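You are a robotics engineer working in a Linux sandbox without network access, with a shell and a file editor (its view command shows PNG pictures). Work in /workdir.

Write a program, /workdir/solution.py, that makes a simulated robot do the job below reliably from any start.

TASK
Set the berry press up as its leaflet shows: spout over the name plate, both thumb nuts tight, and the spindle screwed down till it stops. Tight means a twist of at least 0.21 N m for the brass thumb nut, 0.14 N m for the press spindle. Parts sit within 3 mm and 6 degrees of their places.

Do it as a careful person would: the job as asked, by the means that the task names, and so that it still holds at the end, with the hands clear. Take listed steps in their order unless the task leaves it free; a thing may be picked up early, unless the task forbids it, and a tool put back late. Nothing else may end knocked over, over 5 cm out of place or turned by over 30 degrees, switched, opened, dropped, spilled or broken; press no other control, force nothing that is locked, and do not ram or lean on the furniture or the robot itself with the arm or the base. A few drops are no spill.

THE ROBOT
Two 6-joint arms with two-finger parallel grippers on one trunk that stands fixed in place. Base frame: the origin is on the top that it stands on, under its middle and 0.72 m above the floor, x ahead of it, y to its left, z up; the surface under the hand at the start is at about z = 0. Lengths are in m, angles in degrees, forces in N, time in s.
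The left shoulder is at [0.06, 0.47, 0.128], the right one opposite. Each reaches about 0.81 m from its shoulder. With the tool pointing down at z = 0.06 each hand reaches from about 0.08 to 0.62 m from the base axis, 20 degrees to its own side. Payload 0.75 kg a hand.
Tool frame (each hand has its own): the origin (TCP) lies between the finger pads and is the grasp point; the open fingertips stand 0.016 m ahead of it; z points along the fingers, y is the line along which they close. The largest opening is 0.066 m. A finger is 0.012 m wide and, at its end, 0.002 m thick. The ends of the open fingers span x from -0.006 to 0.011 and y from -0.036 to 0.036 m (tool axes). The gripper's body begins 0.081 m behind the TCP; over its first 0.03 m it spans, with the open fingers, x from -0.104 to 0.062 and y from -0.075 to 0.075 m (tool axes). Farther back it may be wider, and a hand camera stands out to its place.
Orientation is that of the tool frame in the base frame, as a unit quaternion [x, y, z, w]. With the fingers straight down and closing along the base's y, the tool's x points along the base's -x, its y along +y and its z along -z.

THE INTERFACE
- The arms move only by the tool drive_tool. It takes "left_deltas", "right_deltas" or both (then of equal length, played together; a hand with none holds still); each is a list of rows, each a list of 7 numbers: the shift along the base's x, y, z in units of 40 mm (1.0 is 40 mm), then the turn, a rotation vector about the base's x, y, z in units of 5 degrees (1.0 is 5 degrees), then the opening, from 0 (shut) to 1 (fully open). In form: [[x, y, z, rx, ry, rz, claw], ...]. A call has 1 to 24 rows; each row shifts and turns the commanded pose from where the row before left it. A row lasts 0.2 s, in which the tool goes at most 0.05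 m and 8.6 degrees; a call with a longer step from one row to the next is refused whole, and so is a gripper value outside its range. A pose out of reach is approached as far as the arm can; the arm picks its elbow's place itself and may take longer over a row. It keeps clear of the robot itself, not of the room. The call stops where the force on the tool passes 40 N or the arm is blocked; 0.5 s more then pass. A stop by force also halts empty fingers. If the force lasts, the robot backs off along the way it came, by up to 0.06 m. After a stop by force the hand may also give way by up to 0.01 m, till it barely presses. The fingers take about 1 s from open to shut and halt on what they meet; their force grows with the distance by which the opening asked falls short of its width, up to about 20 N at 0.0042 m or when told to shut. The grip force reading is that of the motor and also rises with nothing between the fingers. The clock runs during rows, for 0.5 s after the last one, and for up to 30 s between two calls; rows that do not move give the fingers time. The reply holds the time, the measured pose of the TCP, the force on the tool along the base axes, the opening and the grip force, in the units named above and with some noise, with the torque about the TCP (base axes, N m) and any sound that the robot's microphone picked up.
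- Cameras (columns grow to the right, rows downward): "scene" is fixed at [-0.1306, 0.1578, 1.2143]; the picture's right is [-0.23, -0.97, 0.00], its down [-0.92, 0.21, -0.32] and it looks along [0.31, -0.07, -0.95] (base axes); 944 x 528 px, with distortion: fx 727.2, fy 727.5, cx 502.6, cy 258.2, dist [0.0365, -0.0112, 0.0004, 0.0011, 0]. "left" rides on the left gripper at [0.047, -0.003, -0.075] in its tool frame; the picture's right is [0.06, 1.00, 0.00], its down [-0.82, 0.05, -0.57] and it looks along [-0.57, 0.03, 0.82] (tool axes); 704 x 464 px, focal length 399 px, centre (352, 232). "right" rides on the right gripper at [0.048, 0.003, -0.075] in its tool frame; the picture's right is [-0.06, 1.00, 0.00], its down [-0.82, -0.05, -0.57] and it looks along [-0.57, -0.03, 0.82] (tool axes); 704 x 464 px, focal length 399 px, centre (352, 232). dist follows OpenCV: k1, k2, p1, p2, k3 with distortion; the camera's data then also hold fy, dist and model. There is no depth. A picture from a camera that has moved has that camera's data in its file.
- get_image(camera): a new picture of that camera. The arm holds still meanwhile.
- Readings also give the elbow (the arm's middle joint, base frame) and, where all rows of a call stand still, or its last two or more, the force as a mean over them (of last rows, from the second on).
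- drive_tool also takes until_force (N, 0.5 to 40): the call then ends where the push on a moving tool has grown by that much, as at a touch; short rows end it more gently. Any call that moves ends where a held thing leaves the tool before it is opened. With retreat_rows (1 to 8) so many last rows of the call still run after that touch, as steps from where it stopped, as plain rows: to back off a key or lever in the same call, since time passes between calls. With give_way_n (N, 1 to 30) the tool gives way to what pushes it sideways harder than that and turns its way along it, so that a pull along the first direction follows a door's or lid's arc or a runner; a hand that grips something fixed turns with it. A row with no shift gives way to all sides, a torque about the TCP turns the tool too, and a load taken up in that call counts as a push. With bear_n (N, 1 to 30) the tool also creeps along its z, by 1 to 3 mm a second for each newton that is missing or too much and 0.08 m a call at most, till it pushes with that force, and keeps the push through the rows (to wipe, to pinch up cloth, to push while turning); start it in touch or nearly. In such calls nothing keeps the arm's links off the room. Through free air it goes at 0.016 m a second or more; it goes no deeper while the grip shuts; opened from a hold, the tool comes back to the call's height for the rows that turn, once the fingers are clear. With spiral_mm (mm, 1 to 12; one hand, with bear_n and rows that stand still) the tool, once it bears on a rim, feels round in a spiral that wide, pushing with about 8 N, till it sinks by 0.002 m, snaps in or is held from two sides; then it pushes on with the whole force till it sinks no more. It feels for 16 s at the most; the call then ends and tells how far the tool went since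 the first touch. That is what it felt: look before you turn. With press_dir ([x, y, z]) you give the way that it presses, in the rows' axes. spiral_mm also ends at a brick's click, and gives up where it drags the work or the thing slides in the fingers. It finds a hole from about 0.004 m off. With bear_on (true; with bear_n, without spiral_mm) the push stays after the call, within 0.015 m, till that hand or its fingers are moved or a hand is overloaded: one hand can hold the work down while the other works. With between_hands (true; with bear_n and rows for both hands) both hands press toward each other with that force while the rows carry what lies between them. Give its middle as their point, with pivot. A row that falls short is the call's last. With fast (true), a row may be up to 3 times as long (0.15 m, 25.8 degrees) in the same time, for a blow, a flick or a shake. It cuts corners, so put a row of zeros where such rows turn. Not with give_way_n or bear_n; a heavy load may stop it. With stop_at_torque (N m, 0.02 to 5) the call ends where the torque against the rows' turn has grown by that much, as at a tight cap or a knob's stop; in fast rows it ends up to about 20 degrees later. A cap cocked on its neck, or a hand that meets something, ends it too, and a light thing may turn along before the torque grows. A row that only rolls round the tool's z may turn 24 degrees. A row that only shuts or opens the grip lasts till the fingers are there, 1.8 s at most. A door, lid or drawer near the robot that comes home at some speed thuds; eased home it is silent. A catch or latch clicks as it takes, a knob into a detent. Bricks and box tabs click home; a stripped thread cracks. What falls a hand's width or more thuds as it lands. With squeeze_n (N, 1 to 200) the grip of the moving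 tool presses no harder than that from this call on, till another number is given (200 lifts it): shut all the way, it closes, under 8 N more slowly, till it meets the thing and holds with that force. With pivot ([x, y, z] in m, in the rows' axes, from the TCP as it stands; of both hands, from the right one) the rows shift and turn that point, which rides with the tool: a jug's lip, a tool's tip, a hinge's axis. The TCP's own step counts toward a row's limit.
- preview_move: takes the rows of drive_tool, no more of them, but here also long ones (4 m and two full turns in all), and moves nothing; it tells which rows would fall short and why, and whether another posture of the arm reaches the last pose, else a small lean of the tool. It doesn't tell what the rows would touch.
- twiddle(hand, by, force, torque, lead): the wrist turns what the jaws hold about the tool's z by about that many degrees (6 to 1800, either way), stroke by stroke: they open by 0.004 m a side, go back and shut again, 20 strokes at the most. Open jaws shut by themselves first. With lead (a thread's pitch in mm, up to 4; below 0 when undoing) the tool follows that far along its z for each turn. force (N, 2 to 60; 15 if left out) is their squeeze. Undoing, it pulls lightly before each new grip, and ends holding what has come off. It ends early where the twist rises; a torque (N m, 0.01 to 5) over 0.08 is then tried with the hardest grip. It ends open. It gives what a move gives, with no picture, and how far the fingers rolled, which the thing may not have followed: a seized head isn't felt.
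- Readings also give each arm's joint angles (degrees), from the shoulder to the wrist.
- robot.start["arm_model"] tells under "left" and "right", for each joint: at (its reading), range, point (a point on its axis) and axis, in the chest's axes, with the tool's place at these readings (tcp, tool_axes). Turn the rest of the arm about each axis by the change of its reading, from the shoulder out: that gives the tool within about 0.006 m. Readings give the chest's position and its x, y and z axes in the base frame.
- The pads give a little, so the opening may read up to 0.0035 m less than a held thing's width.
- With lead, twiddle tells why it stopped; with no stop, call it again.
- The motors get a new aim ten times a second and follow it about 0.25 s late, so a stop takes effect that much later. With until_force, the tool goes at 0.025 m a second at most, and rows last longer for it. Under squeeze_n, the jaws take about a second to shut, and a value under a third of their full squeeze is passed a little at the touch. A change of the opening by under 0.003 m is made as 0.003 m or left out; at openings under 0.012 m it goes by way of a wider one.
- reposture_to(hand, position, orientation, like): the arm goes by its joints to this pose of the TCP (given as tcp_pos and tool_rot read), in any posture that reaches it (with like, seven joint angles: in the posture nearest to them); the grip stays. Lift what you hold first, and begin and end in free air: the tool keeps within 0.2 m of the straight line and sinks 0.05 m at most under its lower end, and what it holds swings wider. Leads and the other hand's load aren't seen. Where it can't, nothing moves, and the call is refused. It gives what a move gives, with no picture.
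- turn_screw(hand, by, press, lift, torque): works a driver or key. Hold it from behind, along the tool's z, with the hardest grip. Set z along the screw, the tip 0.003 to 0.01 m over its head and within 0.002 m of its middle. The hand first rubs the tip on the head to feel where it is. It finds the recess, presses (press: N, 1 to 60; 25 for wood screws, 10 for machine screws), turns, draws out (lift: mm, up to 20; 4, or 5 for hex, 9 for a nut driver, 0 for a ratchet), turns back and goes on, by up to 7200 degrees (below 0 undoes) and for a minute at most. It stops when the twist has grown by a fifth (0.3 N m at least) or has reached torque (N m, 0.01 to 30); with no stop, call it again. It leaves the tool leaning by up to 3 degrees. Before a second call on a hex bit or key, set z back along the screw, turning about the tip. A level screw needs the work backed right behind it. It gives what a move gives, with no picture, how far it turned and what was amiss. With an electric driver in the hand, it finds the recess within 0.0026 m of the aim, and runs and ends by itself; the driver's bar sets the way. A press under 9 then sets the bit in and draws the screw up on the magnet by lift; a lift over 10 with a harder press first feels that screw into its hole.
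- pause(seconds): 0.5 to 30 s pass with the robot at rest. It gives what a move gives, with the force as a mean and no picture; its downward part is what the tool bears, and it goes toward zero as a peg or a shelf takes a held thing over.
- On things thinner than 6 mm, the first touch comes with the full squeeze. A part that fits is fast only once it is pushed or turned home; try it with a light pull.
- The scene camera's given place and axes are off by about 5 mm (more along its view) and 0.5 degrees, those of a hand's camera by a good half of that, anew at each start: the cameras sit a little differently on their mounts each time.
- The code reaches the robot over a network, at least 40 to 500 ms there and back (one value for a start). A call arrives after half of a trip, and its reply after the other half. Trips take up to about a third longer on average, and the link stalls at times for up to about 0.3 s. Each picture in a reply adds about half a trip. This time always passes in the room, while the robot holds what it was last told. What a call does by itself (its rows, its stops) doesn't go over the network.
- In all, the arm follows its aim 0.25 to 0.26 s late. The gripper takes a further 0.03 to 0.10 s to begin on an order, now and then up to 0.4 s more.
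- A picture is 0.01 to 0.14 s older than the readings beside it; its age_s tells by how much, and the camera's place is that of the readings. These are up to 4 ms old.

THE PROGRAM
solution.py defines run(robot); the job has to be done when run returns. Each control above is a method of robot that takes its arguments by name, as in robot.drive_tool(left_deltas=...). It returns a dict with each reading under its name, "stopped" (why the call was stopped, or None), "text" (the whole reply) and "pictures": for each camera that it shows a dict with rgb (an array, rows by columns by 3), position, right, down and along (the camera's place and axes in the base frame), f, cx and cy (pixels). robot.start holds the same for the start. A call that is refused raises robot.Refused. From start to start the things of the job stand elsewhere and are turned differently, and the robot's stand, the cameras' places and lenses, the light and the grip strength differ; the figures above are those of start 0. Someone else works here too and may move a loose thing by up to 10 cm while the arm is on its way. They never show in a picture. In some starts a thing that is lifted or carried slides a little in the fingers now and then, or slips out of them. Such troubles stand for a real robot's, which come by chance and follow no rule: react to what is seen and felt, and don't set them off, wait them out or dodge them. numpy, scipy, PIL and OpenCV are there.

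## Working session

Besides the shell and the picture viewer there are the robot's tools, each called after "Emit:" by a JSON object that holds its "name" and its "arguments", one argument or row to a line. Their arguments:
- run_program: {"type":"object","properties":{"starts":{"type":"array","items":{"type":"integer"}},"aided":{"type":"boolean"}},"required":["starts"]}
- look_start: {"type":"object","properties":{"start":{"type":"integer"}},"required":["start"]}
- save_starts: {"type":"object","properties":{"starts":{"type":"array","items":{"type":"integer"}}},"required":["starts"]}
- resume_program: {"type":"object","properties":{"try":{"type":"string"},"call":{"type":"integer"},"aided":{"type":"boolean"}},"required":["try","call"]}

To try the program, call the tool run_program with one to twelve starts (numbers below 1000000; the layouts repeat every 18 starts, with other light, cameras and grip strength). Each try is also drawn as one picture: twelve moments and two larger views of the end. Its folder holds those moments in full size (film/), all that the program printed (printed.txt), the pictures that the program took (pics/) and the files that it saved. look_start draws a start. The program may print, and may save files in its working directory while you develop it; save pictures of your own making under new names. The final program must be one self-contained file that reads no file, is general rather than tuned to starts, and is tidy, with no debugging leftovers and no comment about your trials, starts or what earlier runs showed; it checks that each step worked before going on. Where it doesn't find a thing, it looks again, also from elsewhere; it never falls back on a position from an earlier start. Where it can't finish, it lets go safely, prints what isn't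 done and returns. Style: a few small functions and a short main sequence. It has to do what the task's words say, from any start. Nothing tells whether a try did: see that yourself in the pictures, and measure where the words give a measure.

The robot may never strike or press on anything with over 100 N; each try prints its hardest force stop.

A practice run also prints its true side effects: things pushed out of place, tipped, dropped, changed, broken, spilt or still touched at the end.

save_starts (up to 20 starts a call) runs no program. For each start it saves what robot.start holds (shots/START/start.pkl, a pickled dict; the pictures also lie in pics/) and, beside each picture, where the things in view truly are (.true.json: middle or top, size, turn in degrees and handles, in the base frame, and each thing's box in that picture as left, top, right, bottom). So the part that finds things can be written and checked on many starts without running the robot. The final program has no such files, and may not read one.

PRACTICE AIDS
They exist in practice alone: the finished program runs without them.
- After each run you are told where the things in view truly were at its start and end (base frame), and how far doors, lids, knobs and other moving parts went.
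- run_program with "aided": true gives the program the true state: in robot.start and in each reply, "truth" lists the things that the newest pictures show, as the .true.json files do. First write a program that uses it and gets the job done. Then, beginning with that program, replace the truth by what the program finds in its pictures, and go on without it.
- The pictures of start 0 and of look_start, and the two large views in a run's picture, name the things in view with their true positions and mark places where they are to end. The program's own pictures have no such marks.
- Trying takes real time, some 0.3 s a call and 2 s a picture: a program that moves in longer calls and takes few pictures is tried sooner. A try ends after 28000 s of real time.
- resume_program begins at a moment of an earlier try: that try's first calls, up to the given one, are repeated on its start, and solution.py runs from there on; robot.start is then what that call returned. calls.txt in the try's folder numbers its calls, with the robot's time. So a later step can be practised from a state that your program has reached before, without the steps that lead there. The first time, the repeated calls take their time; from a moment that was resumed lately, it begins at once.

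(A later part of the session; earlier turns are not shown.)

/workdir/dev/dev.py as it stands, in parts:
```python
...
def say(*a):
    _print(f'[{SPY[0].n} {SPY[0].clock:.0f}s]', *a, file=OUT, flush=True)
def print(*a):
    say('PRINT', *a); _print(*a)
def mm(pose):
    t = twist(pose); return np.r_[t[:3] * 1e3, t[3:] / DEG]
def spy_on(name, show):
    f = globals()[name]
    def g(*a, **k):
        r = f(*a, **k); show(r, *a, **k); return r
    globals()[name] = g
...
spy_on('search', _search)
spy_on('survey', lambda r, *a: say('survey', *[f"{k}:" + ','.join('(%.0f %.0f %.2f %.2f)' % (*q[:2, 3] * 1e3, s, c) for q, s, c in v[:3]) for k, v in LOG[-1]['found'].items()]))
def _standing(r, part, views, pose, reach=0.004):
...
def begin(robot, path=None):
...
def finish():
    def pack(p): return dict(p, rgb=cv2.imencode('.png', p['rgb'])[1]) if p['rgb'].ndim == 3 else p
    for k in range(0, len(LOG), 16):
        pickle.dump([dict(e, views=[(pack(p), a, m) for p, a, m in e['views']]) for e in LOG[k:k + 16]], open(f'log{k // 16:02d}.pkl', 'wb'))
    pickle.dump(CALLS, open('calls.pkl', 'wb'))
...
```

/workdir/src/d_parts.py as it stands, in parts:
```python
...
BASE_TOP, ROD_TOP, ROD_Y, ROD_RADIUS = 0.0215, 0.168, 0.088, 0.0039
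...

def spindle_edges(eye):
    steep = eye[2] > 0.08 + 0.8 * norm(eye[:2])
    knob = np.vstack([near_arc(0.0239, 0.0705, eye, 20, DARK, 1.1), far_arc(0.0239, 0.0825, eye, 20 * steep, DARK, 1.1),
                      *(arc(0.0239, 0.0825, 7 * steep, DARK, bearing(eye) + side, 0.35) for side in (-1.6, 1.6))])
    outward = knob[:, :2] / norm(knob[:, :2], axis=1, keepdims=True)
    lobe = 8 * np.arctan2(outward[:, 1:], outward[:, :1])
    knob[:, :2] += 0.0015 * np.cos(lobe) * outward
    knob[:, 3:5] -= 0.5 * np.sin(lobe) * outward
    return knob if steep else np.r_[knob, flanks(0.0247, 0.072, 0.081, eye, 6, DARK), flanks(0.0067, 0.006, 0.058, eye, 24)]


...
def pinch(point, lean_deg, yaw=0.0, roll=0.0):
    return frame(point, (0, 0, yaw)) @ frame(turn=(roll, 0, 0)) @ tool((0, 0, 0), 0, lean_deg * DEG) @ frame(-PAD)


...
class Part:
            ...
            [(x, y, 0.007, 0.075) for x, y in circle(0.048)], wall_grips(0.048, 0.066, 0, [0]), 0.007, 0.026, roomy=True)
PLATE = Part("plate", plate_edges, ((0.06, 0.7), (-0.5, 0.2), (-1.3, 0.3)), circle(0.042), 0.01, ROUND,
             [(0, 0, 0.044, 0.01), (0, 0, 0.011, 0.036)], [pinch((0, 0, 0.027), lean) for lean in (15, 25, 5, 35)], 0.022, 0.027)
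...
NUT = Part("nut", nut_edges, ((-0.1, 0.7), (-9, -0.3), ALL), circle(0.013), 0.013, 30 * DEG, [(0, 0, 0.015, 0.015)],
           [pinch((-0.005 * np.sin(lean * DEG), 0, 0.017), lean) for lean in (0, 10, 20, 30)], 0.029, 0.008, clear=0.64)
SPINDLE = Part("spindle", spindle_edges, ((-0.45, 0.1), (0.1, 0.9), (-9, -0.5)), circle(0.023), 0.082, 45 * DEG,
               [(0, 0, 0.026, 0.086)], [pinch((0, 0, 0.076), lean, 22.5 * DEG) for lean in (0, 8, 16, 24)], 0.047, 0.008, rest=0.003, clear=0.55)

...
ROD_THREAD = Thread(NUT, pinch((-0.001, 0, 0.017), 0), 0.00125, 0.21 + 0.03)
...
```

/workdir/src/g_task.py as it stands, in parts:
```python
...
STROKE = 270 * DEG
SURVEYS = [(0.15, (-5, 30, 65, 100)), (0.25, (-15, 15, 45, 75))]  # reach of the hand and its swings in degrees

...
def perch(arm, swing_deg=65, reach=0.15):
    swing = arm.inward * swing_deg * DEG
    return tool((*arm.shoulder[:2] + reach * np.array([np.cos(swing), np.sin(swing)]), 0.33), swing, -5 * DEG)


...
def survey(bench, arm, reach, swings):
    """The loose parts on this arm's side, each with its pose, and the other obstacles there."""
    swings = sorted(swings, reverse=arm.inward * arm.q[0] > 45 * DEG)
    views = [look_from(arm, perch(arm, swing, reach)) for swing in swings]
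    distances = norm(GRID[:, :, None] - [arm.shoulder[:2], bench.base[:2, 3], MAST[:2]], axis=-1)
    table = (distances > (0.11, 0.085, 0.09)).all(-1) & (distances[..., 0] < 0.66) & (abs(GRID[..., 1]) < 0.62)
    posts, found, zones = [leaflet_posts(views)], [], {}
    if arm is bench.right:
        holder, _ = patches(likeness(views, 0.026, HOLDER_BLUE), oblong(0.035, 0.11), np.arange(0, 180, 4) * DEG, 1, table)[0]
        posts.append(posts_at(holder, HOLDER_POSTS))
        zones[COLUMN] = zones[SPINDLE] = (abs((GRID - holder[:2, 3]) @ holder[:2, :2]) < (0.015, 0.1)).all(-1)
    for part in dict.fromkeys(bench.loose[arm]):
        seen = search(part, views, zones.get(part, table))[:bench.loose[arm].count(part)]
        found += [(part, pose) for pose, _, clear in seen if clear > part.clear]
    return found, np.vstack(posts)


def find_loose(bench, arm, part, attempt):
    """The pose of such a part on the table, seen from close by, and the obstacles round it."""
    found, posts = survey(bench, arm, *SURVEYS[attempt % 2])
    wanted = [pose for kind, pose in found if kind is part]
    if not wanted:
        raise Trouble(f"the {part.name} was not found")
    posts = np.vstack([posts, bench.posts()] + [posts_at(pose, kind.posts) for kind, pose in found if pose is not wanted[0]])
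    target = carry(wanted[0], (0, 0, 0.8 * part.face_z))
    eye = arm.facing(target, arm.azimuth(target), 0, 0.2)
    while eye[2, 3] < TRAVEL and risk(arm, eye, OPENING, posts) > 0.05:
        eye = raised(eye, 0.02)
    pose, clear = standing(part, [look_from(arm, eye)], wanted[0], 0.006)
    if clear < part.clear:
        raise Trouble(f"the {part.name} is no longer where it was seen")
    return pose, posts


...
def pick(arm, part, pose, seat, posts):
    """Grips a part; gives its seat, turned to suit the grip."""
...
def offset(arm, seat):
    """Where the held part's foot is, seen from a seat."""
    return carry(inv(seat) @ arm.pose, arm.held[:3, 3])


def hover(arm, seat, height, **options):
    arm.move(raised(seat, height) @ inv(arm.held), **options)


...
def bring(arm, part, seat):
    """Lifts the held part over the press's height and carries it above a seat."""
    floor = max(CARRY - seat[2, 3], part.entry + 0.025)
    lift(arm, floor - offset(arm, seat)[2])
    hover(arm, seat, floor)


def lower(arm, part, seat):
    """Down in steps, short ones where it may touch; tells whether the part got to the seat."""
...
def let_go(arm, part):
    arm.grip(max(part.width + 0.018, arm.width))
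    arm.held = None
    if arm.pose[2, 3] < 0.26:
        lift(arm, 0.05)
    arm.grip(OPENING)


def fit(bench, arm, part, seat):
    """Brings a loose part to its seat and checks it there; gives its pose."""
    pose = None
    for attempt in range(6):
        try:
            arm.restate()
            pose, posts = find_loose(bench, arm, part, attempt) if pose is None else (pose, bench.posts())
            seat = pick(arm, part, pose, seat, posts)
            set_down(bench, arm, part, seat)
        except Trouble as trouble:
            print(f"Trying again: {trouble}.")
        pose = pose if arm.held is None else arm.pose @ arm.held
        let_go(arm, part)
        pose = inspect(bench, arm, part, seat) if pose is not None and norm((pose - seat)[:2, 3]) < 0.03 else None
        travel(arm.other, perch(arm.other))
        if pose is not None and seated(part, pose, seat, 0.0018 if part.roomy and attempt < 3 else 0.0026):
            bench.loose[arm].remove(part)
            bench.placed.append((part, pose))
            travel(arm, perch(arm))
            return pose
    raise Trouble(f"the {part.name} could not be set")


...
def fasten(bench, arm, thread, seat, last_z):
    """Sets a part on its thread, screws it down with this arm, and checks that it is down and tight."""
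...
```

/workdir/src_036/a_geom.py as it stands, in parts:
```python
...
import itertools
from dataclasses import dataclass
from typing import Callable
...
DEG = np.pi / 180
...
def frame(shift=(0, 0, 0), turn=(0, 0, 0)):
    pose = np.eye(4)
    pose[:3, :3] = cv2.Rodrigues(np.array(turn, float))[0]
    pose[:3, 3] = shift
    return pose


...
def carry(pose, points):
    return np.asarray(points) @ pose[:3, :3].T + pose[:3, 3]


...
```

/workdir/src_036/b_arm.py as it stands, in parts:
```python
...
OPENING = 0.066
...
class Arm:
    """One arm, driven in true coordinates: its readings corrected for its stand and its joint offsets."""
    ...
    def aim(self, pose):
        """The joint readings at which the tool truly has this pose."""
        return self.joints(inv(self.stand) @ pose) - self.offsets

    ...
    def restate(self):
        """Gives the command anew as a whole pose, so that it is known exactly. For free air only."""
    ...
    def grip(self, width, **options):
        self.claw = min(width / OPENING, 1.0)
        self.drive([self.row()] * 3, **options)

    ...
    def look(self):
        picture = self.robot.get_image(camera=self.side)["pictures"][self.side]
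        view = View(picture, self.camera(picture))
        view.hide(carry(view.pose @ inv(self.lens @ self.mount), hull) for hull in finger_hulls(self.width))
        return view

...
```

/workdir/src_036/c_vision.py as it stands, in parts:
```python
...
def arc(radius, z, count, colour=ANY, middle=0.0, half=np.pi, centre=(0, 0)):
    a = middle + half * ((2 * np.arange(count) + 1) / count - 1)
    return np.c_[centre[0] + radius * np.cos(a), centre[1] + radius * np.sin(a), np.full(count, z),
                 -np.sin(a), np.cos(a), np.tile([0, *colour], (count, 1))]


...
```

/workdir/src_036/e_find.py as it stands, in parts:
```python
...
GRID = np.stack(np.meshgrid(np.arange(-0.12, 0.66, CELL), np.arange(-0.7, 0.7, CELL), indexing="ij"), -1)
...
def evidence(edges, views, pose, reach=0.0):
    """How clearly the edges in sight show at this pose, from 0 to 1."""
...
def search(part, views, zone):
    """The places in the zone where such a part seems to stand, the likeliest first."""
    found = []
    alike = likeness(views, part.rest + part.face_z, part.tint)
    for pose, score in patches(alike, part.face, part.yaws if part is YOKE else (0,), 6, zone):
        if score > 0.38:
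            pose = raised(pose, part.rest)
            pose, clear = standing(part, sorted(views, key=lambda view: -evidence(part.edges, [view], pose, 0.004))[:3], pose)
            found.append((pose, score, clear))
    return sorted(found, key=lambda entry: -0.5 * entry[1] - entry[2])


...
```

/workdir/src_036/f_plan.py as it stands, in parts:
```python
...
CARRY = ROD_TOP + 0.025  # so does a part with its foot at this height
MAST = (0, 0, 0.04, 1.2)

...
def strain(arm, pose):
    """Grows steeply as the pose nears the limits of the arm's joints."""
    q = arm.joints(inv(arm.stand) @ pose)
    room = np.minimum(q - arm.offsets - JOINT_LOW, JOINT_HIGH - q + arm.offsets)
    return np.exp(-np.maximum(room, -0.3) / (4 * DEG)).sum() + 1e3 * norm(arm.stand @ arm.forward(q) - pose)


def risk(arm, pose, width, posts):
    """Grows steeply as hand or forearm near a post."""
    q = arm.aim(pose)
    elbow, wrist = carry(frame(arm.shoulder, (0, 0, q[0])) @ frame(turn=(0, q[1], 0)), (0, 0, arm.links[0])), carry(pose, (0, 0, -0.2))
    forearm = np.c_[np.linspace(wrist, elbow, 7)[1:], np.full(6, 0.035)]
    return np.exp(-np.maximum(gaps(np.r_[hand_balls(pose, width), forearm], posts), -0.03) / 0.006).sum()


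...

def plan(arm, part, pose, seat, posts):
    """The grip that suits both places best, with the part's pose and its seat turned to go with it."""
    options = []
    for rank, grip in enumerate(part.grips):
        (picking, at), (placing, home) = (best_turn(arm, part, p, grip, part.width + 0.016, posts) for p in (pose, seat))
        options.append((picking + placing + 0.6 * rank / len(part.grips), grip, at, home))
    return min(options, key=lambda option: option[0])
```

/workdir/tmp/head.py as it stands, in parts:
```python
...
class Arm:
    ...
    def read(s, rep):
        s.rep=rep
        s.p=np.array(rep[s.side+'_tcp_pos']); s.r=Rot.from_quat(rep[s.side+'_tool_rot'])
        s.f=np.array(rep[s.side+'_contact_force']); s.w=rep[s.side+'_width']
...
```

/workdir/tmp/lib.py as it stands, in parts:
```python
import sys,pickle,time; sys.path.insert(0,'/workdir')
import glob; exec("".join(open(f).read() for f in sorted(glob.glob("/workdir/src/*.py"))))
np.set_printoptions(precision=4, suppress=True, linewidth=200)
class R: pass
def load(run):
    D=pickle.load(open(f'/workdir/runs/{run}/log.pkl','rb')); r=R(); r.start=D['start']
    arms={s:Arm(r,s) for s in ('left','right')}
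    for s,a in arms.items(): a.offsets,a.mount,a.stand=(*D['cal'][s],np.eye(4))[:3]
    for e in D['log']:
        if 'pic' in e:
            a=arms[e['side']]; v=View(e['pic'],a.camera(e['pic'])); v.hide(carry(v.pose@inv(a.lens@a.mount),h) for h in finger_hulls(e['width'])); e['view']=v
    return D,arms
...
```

View /workdir/tmp/m.png

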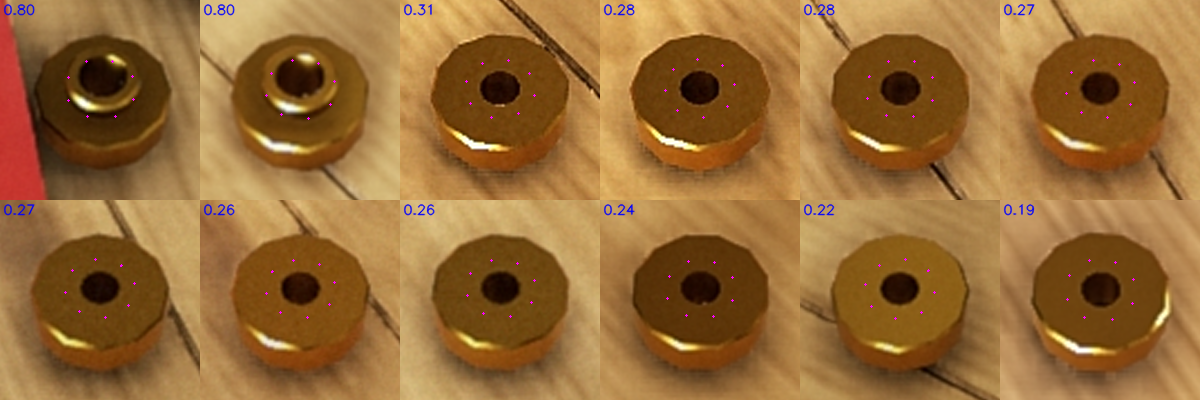

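```bash
cd /workdir && python3 - <<'EOF'
def edit(p,*pairs):
    p='/workdir/src/'+p; s=open(p).read()
    for a,b in pairs:
        assert s.count(a)==1,(p,a); s=s.replace(a,b)
    open(p,'w').write(s)
edit('a_geom.py',("from dataclasses import dataclass","from dataclasses import dataclass, replace"))
edit('d_parts.py',("((0.06, 0.7), (-0.5, 0.2), (-1.3, 0.3))","((0.13, 0.7), (-0.5, 0.2), (-1.3, 0.3))"),
("def spindle_edges(eye):",'''def boss_edges(eye):
    """What shows on top of a nut only if it lies upside down."""
    return arc(0.0075, 0.015, 24)


def spindle_edges(eye):'''),
("""SPINDLE = Part(""","""UPTURNED_NUT = replace(NUT, grips=[pinch((0.003, 0, 0.0205), -43)])
NUT_ON_RIM = replace(NUT, grips=[pinch((-0.003, 0, 0.016), 47)])
SPINDLE = Part("""),("rest=0.003, clear=0.55","rest=0.003, clear=0.57"))
edit('e_find.py',('''    """The places in the zone where such a part seems to stand, the likeliest first."""''','''    """The poses in the zone at which such a part seems to stand, with their merit by edges and tint, the best first."""'''),
("if score > 0.38:","if score > 0.2:"),
("""            found.append((pose, score, clear))
    return sorted(found, key=lambda entry: -0.5 * entry[1] - entry[2])""","""            found.append((pose, clear + 0.5 * (score - 0.65)))
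    return sorted(found, key=lambda entry: -entry[1])"""))
edit('f_plan.py',("MAST = (0, 0, 0.04, 1.2)","MAST, TABLE = (0, 0, 0.04, 1.2), (0, 0, 2, 0)"),
("def plan(arm, part","""def free_spot(arm, posts):
    \"\"\"A level frame just over the table, with room for the hand to lean far over both ways along its x.\"\"\"
    spots = [frame((*arm.shoulder[:2], 0.011), (0, 0, arm.inward * swing * DEG)) @ frame((reach, 0, 0), (0, 0, yaw * DEG))
             for swing in range(40, 91, 10) for reach in (0.24, 0.29, 0.34) for yaw in (-110, -90, -70, -50, 50, 70, 90, 110)]
    leans = np.array([pinch((0, 0, 0), lean) for lean in (-43, 43)])
    return min(spots, key=lambda spot: sum(strain(arm, hand) + risk(arm, hand, OPENING, posts) for hand in spot @ leans))


def plan(arm, part"""))
edit('g_task.py',("SURVEYS = [(0.15, (-5, 30, 65, 100)), (0.25, (-15, 15, 45, 75))]  # reach of the hand and its swings in degrees",
"SURVEYS = [(0.15, (-5, 30, 65, 100)), (0.25, (-15, 15, 45, 75)), (0.12, (-20, 12, 48, 82, 110))]  # the hand's reach and its swings in degrees"),
("SURVEYS[attempt % 2]","SURVEYS[attempt % len(SURVEYS)]"),
("& (abs(GRID[..., 1]) < 0.62)","& (abs(GRID[..., 1]) < 0.62) & (GRID[..., 0] > -0.06)"),
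("for pose, _, clear in seen if clear > part.clear]","for pose, merit in seen if merit > part.clear]"),
('''    """Where the held part's foot is, seen from a seat."""
    return carry(inv(seat) @ arm.pose, arm.held[:3, 3])''','''    """From a seat to the held part's foot."""
    return (arm.pose @ arm.held - seat)[:3, 3]'''),
("def fit(bench, arm, part, seat):",'''def stand_on_rim(arm, pose, posts):
    """Tips an upturned nut onto its rim at a free spot, so that it can be taken from its top; gives its pose."""
    spot = free_spot(arm, posts)
    tipped = spot @ frame((0.01, 0, 0), (0, -86 * DEG, 0))
    pick(arm, UPTURNED_NUT, pose, pose, posts)
    bring(arm, UPTURNED_NUT, tipped)
    hover(arm, tipped, 0.03)
    lower(arm, UPTURNED_NUT, tipped)
    let_go(arm, UPTURNED_NUT)
    return spot @ frame((-0.01, 0, 0.002), (0, 90 * DEG, 0))


def fetch(bench, arm, part, seat, attempt):
    """Finds a loose part and grips it; gives its seat, turned to suit the grip."""
    pose, posts = find_loose(bench, arm, part, attempt)
    if part is NUT and evidence(boss_edges, [arm.look()], pose, 0.001) > 0.55:
        return pick(arm, NUT_ON_RIM, stand_on_rim(arm, pose, posts), seat, np.vstack([posts, TABLE]))
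    return pick(arm, part, pose, seat, posts)


def fit(bench, arm, part, seat):'''),
("""            pose, posts = find_loose(bench, arm, part, attempt) if pose is None else (pose, bench.posts())
            seat = pick(arm, part, pose, seat, posts)
""","""            seat = fetch(bench, arm, part, seat, attempt) if pose is None else pick(arm, part, pose, seat, bench.posts())
"""))
p='/workdir/dev/dev.py'; s=open(p).read()
s=s.replace("'(%.0f %.0f %.2f %.2f)' % (*q[:2, 3] * 1e3, s, c) for q, s, c in v[:3]","'(%.0f %.0f %.2f)' % (*q[:2, 3] * 1e3, c) for q, c in v[:3]")
s+="spy_on('stand_on_rim', lambda r, *a: say('RIM', mm(r)))\n"
open(p,'w').write(s)
EOF
cat > dev/flip.py <<'EOF'
import glob
def run(robot):
    t = robot.start['clock']
    for f in glob.glob('/workdir/runs/039_*/calls.pkl') + ['/workdir/runs/040_start66/calls.pkl']:
        for n, _, _, r in pickle.load(open(f, 'rb')):
            if glob.glob(f.replace('calls', f'state{n}')) and abs(r.get('clock', 0) - t) < 0.8 and norm(np.subtract(r['right_tcp_pos'], robot.start['right_tcp_pos'])) < 0.003: path = f.replace('calls', f'state{n}')
    bench, _ = begin(robot, path); say(path)
    try:
        arm = bench.right
        for a in bench.arms: a.restate()
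        if '040' in path: return fasten(bench, arm, ROD_THREAD, bench.seat(0.16, -ROD_Y), 0.1524)
        for y in (ROD_Y, -ROD_Y): fit(bench, arm, NUT, bench.seat(0.16, y))
    finally:
        finish()
EOF
python3 - <<'EOF'
exec(open('/workdir/tmp/lib.py').read())
st=pickle.load(open('/workdir/shots/200/start.pkl','rb')); r=R(); r.start=st; a=Arm(r,'right')
for reach in (.15,.12,.1): print(reach,a.aim(perch(a,60,reach))/DEG)
print(st['arm_model']['right']['range'])
EOF
./build.sh dev/dev.py dev/flip.py; ls runs/039_start{1,3,20}/state*
```

```text
0.15 [ 60.     -20.9923  88.4205  -0.     117.5718  -0.    ]
0.12 [ 60.     -26.1383  91.2755   0.     119.8628   0.    ]
0.1 [ 60.     -29.5148  92.8676  -0.     121.6472  -0.    ]
[[-175.0, 175.0], [-104.0, 70.0], [0.0, 0.0], [2.0, 178.0], [-175.0, 175.0], [-105.0, 126.0], [-175.0, 175.0]]
built 1368
runs/039_start1/state319.pkl
runs/039_start20/state312.pkl
runs/039_start3/state328.pkl
```

```bash
cd /workdir && cat build.sh && cat dev/flip.py && wc -l src/*.py && ls runs | tail -30
```

```text
#!/bin/bash
cd /workdir; cat src/*.py "$@" > solution.py; python3 -m py_compile solution.py && echo built $(wc -l < solution.py)
import glob
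def run(robot):
    t = robot.start['clock']
    for f in glob.glob('/workdir/runs/039_*/calls.pkl') + ['/workdir/runs/040_start66/calls.pkl']:
        for n, _, _, r in pickle.load(open(f, 'rb')):
            if glob.glob(f.replace('calls', f'state{n}')) and abs(r.get('clock', 0) - t) < 0.8 and norm(np.subtract(r['right_tcp_pos'], robot.start['right_tcp_pos'])) < 0.003: path = f.replace('calls', f'state{n}')
    bench, _ = begin(robot, path); say(path)
    try:
        arm = bench.right
        for a in bench.arms: a.restate()
        if '040' in path: return fasten(bench, arm, ROD_THREAD, bench.seat(0.16, -ROD_Y), 0.1524)
        for y in (ROD_Y, -ROD_Y): fit(bench, arm, NUT, bench.seat(0.16, y))
    finally:
        finish()
   92 src/a_geom.py
  197 src/b_arm.py
  135 src/c_vision.py
  167 src/d_parts.py
  176 src/e_find.py
   92 src/f_plan.py
  404 src/g_task.py
 1263 total
036_start29
036_start31
036_start33
036_start34
036_start35
036_start42
036_start43
037_start0
037_start35
037_start43
038_start0
038_start14
039_start1
039_start12
039_start15
039_start20
039_start3
039_start8
040_start54
040_start55
040_start56
040_start57
040_start58
040_start59
040_start60
040_start61
040_start62
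040_start63
040_start66
040_start68
```

```bash
cd /workdir && cat src/g_task.py
```

```text
# ---------------------------------------------------------------- looking about

UPRIGHT = (0.006, 0.006, 0.002, 0.5 * DEG, 0.5 * DEG, 5 * DEG)  # how far a standing part may be from where it was seen
IN_HAND = (0.004, 0.0015, 0.004, 2.5 * DEG, 6 * DEG, 2.5 * DEG)  # the same for a held part, about the pads
ON_THREAD = (0.002, 0.002, 0.0001, 0.02 * DEG, 0.02 * DEG, 5 * DEG)
FINE = (0.002, 0.002, 0.002, 2 * DEG, 2 * DEG, 3 * DEG)
STROKE = 270 * DEG
SURVEYS = [(0.15, (-5, 30, 65, 100)), (0.25, (-15, 15, 45, 75)), (0.12, (-20, 12, 48, 82, 110))]  # the hand's reach and its swings in degrees


class Bench:
    """The arms, the press base, the parts set on it and the parts still loose."""

    def __init__(self, robot):
        self.robot = robot
        self.left, self.right = self.arms = Arm(robot, "left"), Arm(robot, "right")
        self.left.other, self.right.other = self.right, self.left
        self.loose = {self.left: [PAN, DRUM, PLATE, BLOCK], self.right: [COLUMN, COLUMN, YOKE, NUT, NUT, SPINDLE]}
        self.untightened = [NUT, NUT, SPINDLE]
        self.base, self.placed = None, []

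    def screens(self):
        """The posts that stand on the base."""
        return np.vstack([posts_at(self.base, ROD_POSTS)] + [posts_at(pose, part.posts) for part, pose in self.placed])

    def posts(self):
        return np.vstack([MAST, posts_at(self.base, BASE_POSTS), self.screens()])

    def seat(self, z, y=0.0, over=None):
        """A pose square to the base: on its y axis, or halfway from its middle to that of a part already set."""
        x, y = (0, y) if over is None else carry(inv(self.base), over[:3, 3])[:2] / 2
        return self.base @ frame((x, y, z))


def perch(arm, swing_deg=65, reach=0.15):
    swing = arm.inward * swing_deg * DEG
    return tool((*arm.shoulder[:2] + reach * np.array([np.cos(swing), np.sin(swing)]), 0.33), swing, -5 * DEG)


def travel(arm, goal, floor=TRAVEL):
    """Up to the floor, across and down."""
    if arm.pose[2, 3] < floor - 0.02:
        arm.move(raised(arm.pose, floor - arm.pose[2, 3]))
    if goal[2, 3] < floor - 0.005:
        arm.move(raised(goal, floor - goal[2, 3]))
    arm.move(goal)


def look_from(arm, pose):
    travel(arm, pose)
    return arm.look()


def base_views(arm, base):
    views = [look_from(arm, perch(arm))]
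    for yaw, lean, distance in ((45, 20, 0.36), (30, 0, 0.3), (67, 0, 0.26), (150, 0, 0.28), (120, 0, 0.3), (90, 20, 0.36), (75, 35, 0.38)):
        pose = arm.facing(base[:3, 3] + (0, -0.03 * arm.inward, 0.06), arm.inward * yaw * DEG, lean * DEG, distance)
        views.append(look_from(arm, raised(pose, max(0.225 - pose[2, 3], 0))))
    travel(arm, perch(arm))
    return views


def find_base(bench):
    """Finds the base roughly, with the scene camera or else a hand's, then calibrates both arms on it."""
    for arm in bench.arms:
        arm.restate()
        travel(arm, perch(arm, 0))
    for eye in (None, *bench.arms):
        view = look_from(eye, perch(eye)) if eye else View(bench.robot.get_image(camera="scene")["pictures"]["scene"])
        base, score = rough_base(view, np.arange(-40, 41, 2) * DEG)
        if score > 0.3:
            bench.base = calibrate(bench.arms, [(arm, view) for arm in bench.arms for view in base_views(arm, base)], base)
            if bench.base is not None:
                return
    raise Trouble("the press base was not found")


def survey(bench, arm, reach, swings):
    """The loose parts on this arm's side, each with its pose, and the other obstacles there."""
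    swings = sorted(swings, reverse=arm.inward * arm.q[0] > 45 * DEG)
    views = [look_from(arm, perch(arm, swing, reach)) for swing in swings]
    distances = norm(GRID[:, :, None] - [arm.shoulder[:2], bench.base[:2, 3], MAST[:2]], axis=-1)
    table = (distances > (0.11, 0.085, 0.09)).all(-1) & (distances[..., 0] < 0.66) & (abs(GRID[..., 1]) < 0.62) & (GRID[..., 0] > -0.06)
    posts, found, zones = [leaflet_posts(views)], [], {}
    if arm is bench.right:
        holder, _ = patches(likeness(views, 0.026, HOLDER_BLUE), oblong(0.035, 0.11), np.arange(0, 180, 4) * DEG, 1, table)[0]
        posts.append(posts_at(holder, HOLDER_POSTS))
        zones[COLUMN] = zones[SPINDLE] = (abs((GRID - holder[:2, 3]) @ holder[:2, :2]) < (0.015, 0.1)).all(-1)
    for part in dict.fromkeys(bench.loose[arm]):
        seen = search(part, views, zones.get(part, table))[:bench.loose[arm].count(part)]
        found += [(part, pose) for pose, merit in seen if merit > part.clear]
    return found, np.vstack(posts)


def find_loose(bench, arm, part, attempt):
    """The pose of such a part on the table, seen from close by, and the obstacles round it."""
    found, posts = survey(bench, arm, *SURVEYS[attempt % len(SURVEYS)])
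    wanted = [pose for kind, pose in found if kind is part]
    if not wanted:
        raise Trouble(f"the {part.name} was not found")
    posts = np.vstack([posts, bench.posts()] + [posts_at(pose, kind.posts) for kind, pose in found if pose is not wanted[0]])
    target = carry(wanted[0], (0, 0, 0.8 * part.face_z))
    eye = arm.facing(target, arm.azimuth(target), 0, 0.2)
    while eye[2, 3] < TRAVEL and risk(arm, eye, OPENING, posts) > 0.05:
        eye = raised(eye, 0.02)
    pose, clear = standing(part, [look_from(arm, eye)], wanted[0], 0.006)
    if clear < part.clear:
        raise Trouble(f"the {part.name} is no longer where it was seen")
    return pose, posts


def watch(arm, target):
    """Two pictures of a point on the press, taken by this arm from well clear of the other hand."""
    other = arm.other
    for distance in np.arange(0.28, 0.4, 0.02):
        stations = [arm.facing(target, arm.inward * yaw * DEG, 25 * DEG, distance) for yaw in (40, 105)]
        stations = [raised(station, max(TRAVEL - station[2, 3], 0)) for station in stations]
        if min(hands_apart(pose, other) for pose in arm.path(*stations, np.linspace(0, 1, 5))) > 0.045:
            break
    fingers = [carry(other.pose, hull) for hull in finger_hulls(other.width)]
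    return [look_from(arm, station).hide(fingers) for station in sorted(stations, key=lambda station: norm(station - arm.pose))]


def gauge(bench, arm, part, guesses, spread, about=None):
    """The pose of a part at the press and its evidence, as both hands' cameras see it against the base."""
    views = watch(arm.other, guesses[0][:3, 3]) + [arm.look()]
    for view in views:
        view.posts = bench.screens()
    pose, _ = locate(part.edges, views, guesses, spread, about)
    if part.period != ROUND:
        pose, _ = locate(part.edges, views, around(pose, 0, 1, np.arange(-3, 4) * min(part.period / 7, 6 * DEG)), FINE)
    pose = refine(part.edges, views, pose, pose, np.array(FINE), 0.003, bench.base)
    return pose, evidence(part.edges, views, pose)


def measure(bench, arm, part):
    """Finds anew how the part sits in the hand, allowing for a slide and a pivot between the fingers."""
    pads = arm.pose @ frame(PAD)
    slides = itertools.product((0, -0.005, 0.005), (0, -0.004, 0.004, 0.008), sorted(range(-24, 25, 4), key=abs))
    guesses = [pads @ frame((x, 0, z), (0, pivot * DEG, 0)) @ frame(-PAD) @ arm.held for x, z, pivot in slides]
    pose, _ = gauge(bench, arm, part, guesses, IN_HAND, pads)
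    arm.held = inv(arm.pose) @ pose


def inspect(bench, arm, part, pose):
    """The pose of a part that was let go about here, or None if it is not there."""
    guesses = [frame(shift) @ pose for shift in itertools.product((0, -0.003, 0.003), repeat=3)]
    pose, clear = gauge(bench, arm, part, guesses, FINE)
    return pose if clear > part.clear else None


# ---------------------------------------------------------------- handling

def reach_round(arm, part, pose, grip, spread):
    """Puts the open fingers round a standing part, after a last look at it; gives its pose."""
    travel(arm, raised(pose @ grip, 0.04), max(arm.pose[2, 3], (pose @ grip)[2, 3] + 0.05))
    pose, clear = locate(part.edges, [arm.look()], around(pose, 0.003, 0.003), spread)
    if clear < part.clear:
        raise Trouble(f"the {part.name} is not under the hand")
    arm.grip(part.width + 0.018)
    arm.move(raised(pose @ grip, 0.024), 0.002)
    arm.move(pose @ grip, 0.0012)
    return pose


def holds(arm, part):
    return arm.claw == 0 and max(part.width - 0.005, 0.001) < arm.width < part.width + 0.004


def shut(arm, part):
    arm.grip(0)
    if not holds(arm, part):
        raise Trouble(f"the {part.name} is not between the fingers")


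def pick(arm, part, pose, seat, posts):
    """Grips a part; gives its seat, turned to suit the grip."""
    _, grip, pose, seat = plan(arm, part, pose, seat, posts)
    pose = reach_round(arm, part, pose, grip, UPRIGHT)
    held = inv(arm.pose) @ pose
    shut(arm, part)
    arm.held = frame((0, inv(grip)[1, 3] - held[1, 3], 0)) @ held
    return seat


def offset(arm, seat):
    """From a seat to the held part's foot."""
    return (arm.pose @ arm.held - seat)[:3, 3]


def hover(arm, seat, height, **options):
    arm.move(raised(seat, height) @ inv(arm.held), **options)


def lift(arm, height):
    """Straight up, in short steps at first."""
    start = arm.pose
    for rise in (0.008, 0.018, 0.03):
        arm.move(raised(start, min(rise, height)), tries=1)
    arm.move(raised(start, height), 0.004)


def bring(arm, part, seat):
    """Lifts the held part over the press's height and carries it above a seat."""
    floor = max(CARRY - seat[2, 3], part.entry + 0.025)
    lift(arm, floor - offset(arm, seat)[2])
    hover(arm, seat, floor)


def lower(arm, part, seat):
    """Down in steps, short ones where it may touch; tells whether the part got to the seat."""
    stalls = 0
    while (height := offset(arm, seat)[2]) > 0.002 and stalls < 4:
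        stride = np.clip(0.5 * min(abs(height - part.entry), height + 0.004), 0.004, 0.014)
        hover(arm, seat, max(height - stride, 0) - 0.001 * stalls, tries=1)
        stalls = stalls + 1 if offset(arm, seat)[2] > height - 0.0007 else 0
    arm.relax()
    return height < 0.0035


def seated(part, pose, seat, within):
    off = inv(seat) @ pose
    turned = part.keyed and abs(wrap(heading(off), part.period)) > 4 * DEG
    return norm(off[:2, 3]) < within and abs(off[2, 3]) < max(within, 0.003) and tilt(off) < 5 * DEG and not turned


def steer_home(bench, arm, part, seat):
    """Aims the held part at its seat and lowers it; tells whether it is then seen there."""
    bring(arm, part, seat)
    measure(bench, arm, part)
    if not part.keyed:
        seat = frame(seat[:3, 3], (0, 0, heading(arm.pose @ arm.held)))
    hover(arm, seat, part.entry + 0.03, within=0.003)
    hover(arm, seat, part.entry + 0.02, tries=1)
    measure(bench, arm, part)
    for nudges_left in (2, 1, 0) if part.roomy else (0,):
        if not lower(arm, part, seat):
            return False
        measure(bench, arm, part)
        if not nudges_left or norm(offset(arm, seat)[:2]) < 0.0016:
            return seated(part, arm.pose @ arm.held, seat, 0.004)
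        hover(arm, seat, 0.004, within=0.0008)


def set_down(bench, arm, part, seat):
    """Carries the held part to its seat and lowers it home; one that will not go is put back."""
    origin = arm.pose @ arm.held
    for _ in range(6):
        with contextlib.suppress(Trouble):
            if steer_home(bench, arm, part, seat):
                return
        if not holds(arm, part):
            raise Trouble(f"the {part.name} slipped out of the fingers")
    bring(arm, part, origin)
    lower(arm, part, origin)
    raise Trouble(f"the {part.name} does not go home")


def let_go(arm, part):
    arm.grip(max(part.width + 0.018, arm.width))
    arm.held = None
    if arm.pose[2, 3] < 0.26:
        lift(arm, 0.05)
    arm.grip(OPENING)


def stand_on_rim(arm, pose, posts):
    """Tips an upturned nut onto its rim at a free spot, so that it can be taken from its top; gives its pose."""
    spot = free_spot(arm, posts)
    tipped = spot @ frame((0.01, 0, 0), (0, -86 * DEG, 0))
    pick(arm, UPTURNED_NUT, pose, pose, posts)
    bring(arm, UPTURNED_NUT, tipped)
    hover(arm, tipped, 0.03)
    lower(arm, UPTURNED_NUT, tipped)
    let_go(arm, UPTURNED_NUT)
    return spot @ frame((-0.01, 0, 0.002), (0, 90 * DEG, 0))


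def fetch(bench, arm, part, seat, attempt):
    """Finds a loose part and grips it; gives its seat, turned to suit the grip."""
    pose, posts = find_loose(bench, arm, part, attempt)
    if part is NUT and evidence(boss_edges, [arm.look()], pose, 0.001) > 0.55:
        return pick(arm, NUT_ON_RIM, stand_on_rim(arm, pose, posts), seat, np.vstack([posts, TABLE]))
    return pick(arm, part, pose, seat, posts)


def fit(bench, arm, part, seat):
    """Brings a loose part to its seat and checks it there; gives its pose."""
    pose = None
    for attempt in range(6):
        try:
            arm.restate()
            seat = fetch(bench, arm, part, seat, attempt) if pose is None else pick(arm, part, pose, seat, bench.posts())
            set_down(bench, arm, part, seat)
        except Trouble as trouble:
            print(f"Trying again: {trouble}.")
        pose = pose if arm.held is None else arm.pose @ arm.held
        let_go(arm, part)
        pose = inspect(bench, arm, part, seat) if pose is not None and norm((pose - seat)[:2, 3]) < 0.03 else None
        travel(arm.other, perch(arm.other))
        if pose is not None and seated(part, pose, seat, 0.0018 if part.roomy and attempt < 3 else 0.0026):
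            bench.loose[arm].remove(part)
            bench.placed.append((part, pose))
            travel(arm, perch(arm))
            return pose
    raise Trouble(f"the {part.name} could not be set")


def regrip(arm, part, goal):
    """Brings the hand to rest at the goal with no load on its joints, and shuts it."""
    for _ in range(4):
        if norm(arm.miss(goal)) < 0.0024:
            break
        arm.move(goal, 0.0015)
        arm.relax()
    shut(arm, part)


def tighten(arm):
    """Turns on in small steps till the part stands firm or the fingers have slid; gives the greatest twist."""
    greatest = 0.0
    for _ in range(32):
        arm.drive([arm.row(turn=arm.command[:3, 2] * 1.2 * DEG)] + [arm.row()] * 3)
        greatest = max(greatest, arm.reply[arm.side + "_moment"][2])
        if greatest > 0.32:
            break
    return greatest


def turn_home(arm, thread, pose, last_z):
    """Runs a part down its thread stroke by stroke; tells whether it then stood firm in two grips running."""
    part, grip = thread.part, thread.grip
    turn = arm.azimuth(pose[:3, 3]) + STROKE / 2 - heading(pose @ grip)
    arm.restate()
    pose = reach_round(arm, part, pose @ spin(turn - wrap(turn, part.period)), grip, ON_THREAD)
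    arm.relax()
    start, z, snug, firm = arm.q[5], pose[2, 3], False, 0
    for _ in range(24):
        regrip(arm, part, frame((*pose[:2, 3], max(z, last_z)), (0, 0, heading(arm.pose @ inv(grip)))) @ grip)
        before = arm.q[5]
        if snug:
            snug = tighten(arm) >= thread.tight
            firm = firm + 1 if snug else 0
        else:
            snug = arm.roll(STROKE, thread.pitch * STROKE / (2 * np.pi), 12 * DEG, stop_at_torque=0.12)
        z -= thread.pitch * (arm.q[5] - before) / (2 * np.pi)
        if firm == 2 or z < last_z - 0.003 - thread.pitch:
            break
        arm.grip(part.width + 0.014)
        arm.roll(start - arm.q[5] - wrap(start - arm.q[5], part.period))
    return firm == 2


def fasten(bench, arm, thread, seat, last_z):
    """Sets a part on its thread, screws it down with this arm, and checks that it is down and tight."""
    part = thread.part
    pose = fit(bench, bench.right, part, seat)
    guesses = [frame((*seat[:2, 3], z), (0, 0, yaw)) for z in np.arange(last_z, seat[2, 3] + 0.002, 0.002) for yaw in part.yaws]
    for _ in range(4):
        try:
            tight = turn_home(arm, thread, frame((*seat[:2, 3], pose[2, 3]), (0, 0, heading(pose))), last_z)
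        except Trouble as trouble:
            print(f"Trying again: {trouble}.")
            tight = False
        let_go(arm, part)
        pose, clear = gauge(bench, arm, part, guesses, FINE)
        travel(arm.other, perch(arm.other))
        if clear < part.clear:
            raise Trouble(f"the {part.name} has come off its thread")
        if tight and pose[2, 3] < last_z + 0.003:
            bench.untightened.remove(part)
            return travel(arm, perch(arm))
    raise Trouble(f"the {part.name} does not get tight")


# ---------------------------------------------------------------- the job

def assemble(bench):
    left, right = bench.arms
    fit(bench, left, PAN, bench.seat(0.022))
    drum = fit(bench, left, DRUM, bench.seat(0.0263))
    plate = fit(bench, left, PLATE, bench.seat(0.0785, over=drum))
    block = fit(bench, left, BLOCK, bench.seat(0.0895, over=plate))
    for y in (ROD_Y, -ROD_Y):
        fit(bench, right, COLUMN, bench.seat(0.022, y))
    yoke = fit(bench, right, YOKE, bench.seat(0.1363))
    for arm, y in ((left, ROD_Y), (right, -ROD_Y)):
        fasten(bench, arm, ROD_THREAD, bench.seat(0.16, y), yoke[2, 3] + YOKE.face_z)
    nearer = min(bench.arms, key=lambda arm: norm(bench.base[:3, 3] - arm.shoulder))
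    fasten(bench, nearer, YOKE_THREAD, bench.seat(0.1527), block[2, 3] + BLOCK.face_z)


def run(robot):
    bench = Bench(robot)
    try:
        find_base(bench)
        assemble(bench)
    except (Trouble, robot.Refused) as trouble:
        print(f"Stopped: {trouble}.")
        print("Not set:", ", ".join(part.name for parts in bench.loose.values() for part in parts) or "nothing")
        print("Not tight:", ", ".join(part.name for part in bench.untightened))
    for arm in bench.arms:
        with contextlib.suppress(Trouble, robot.Refused):
            travel(arm, perch(arm))
```

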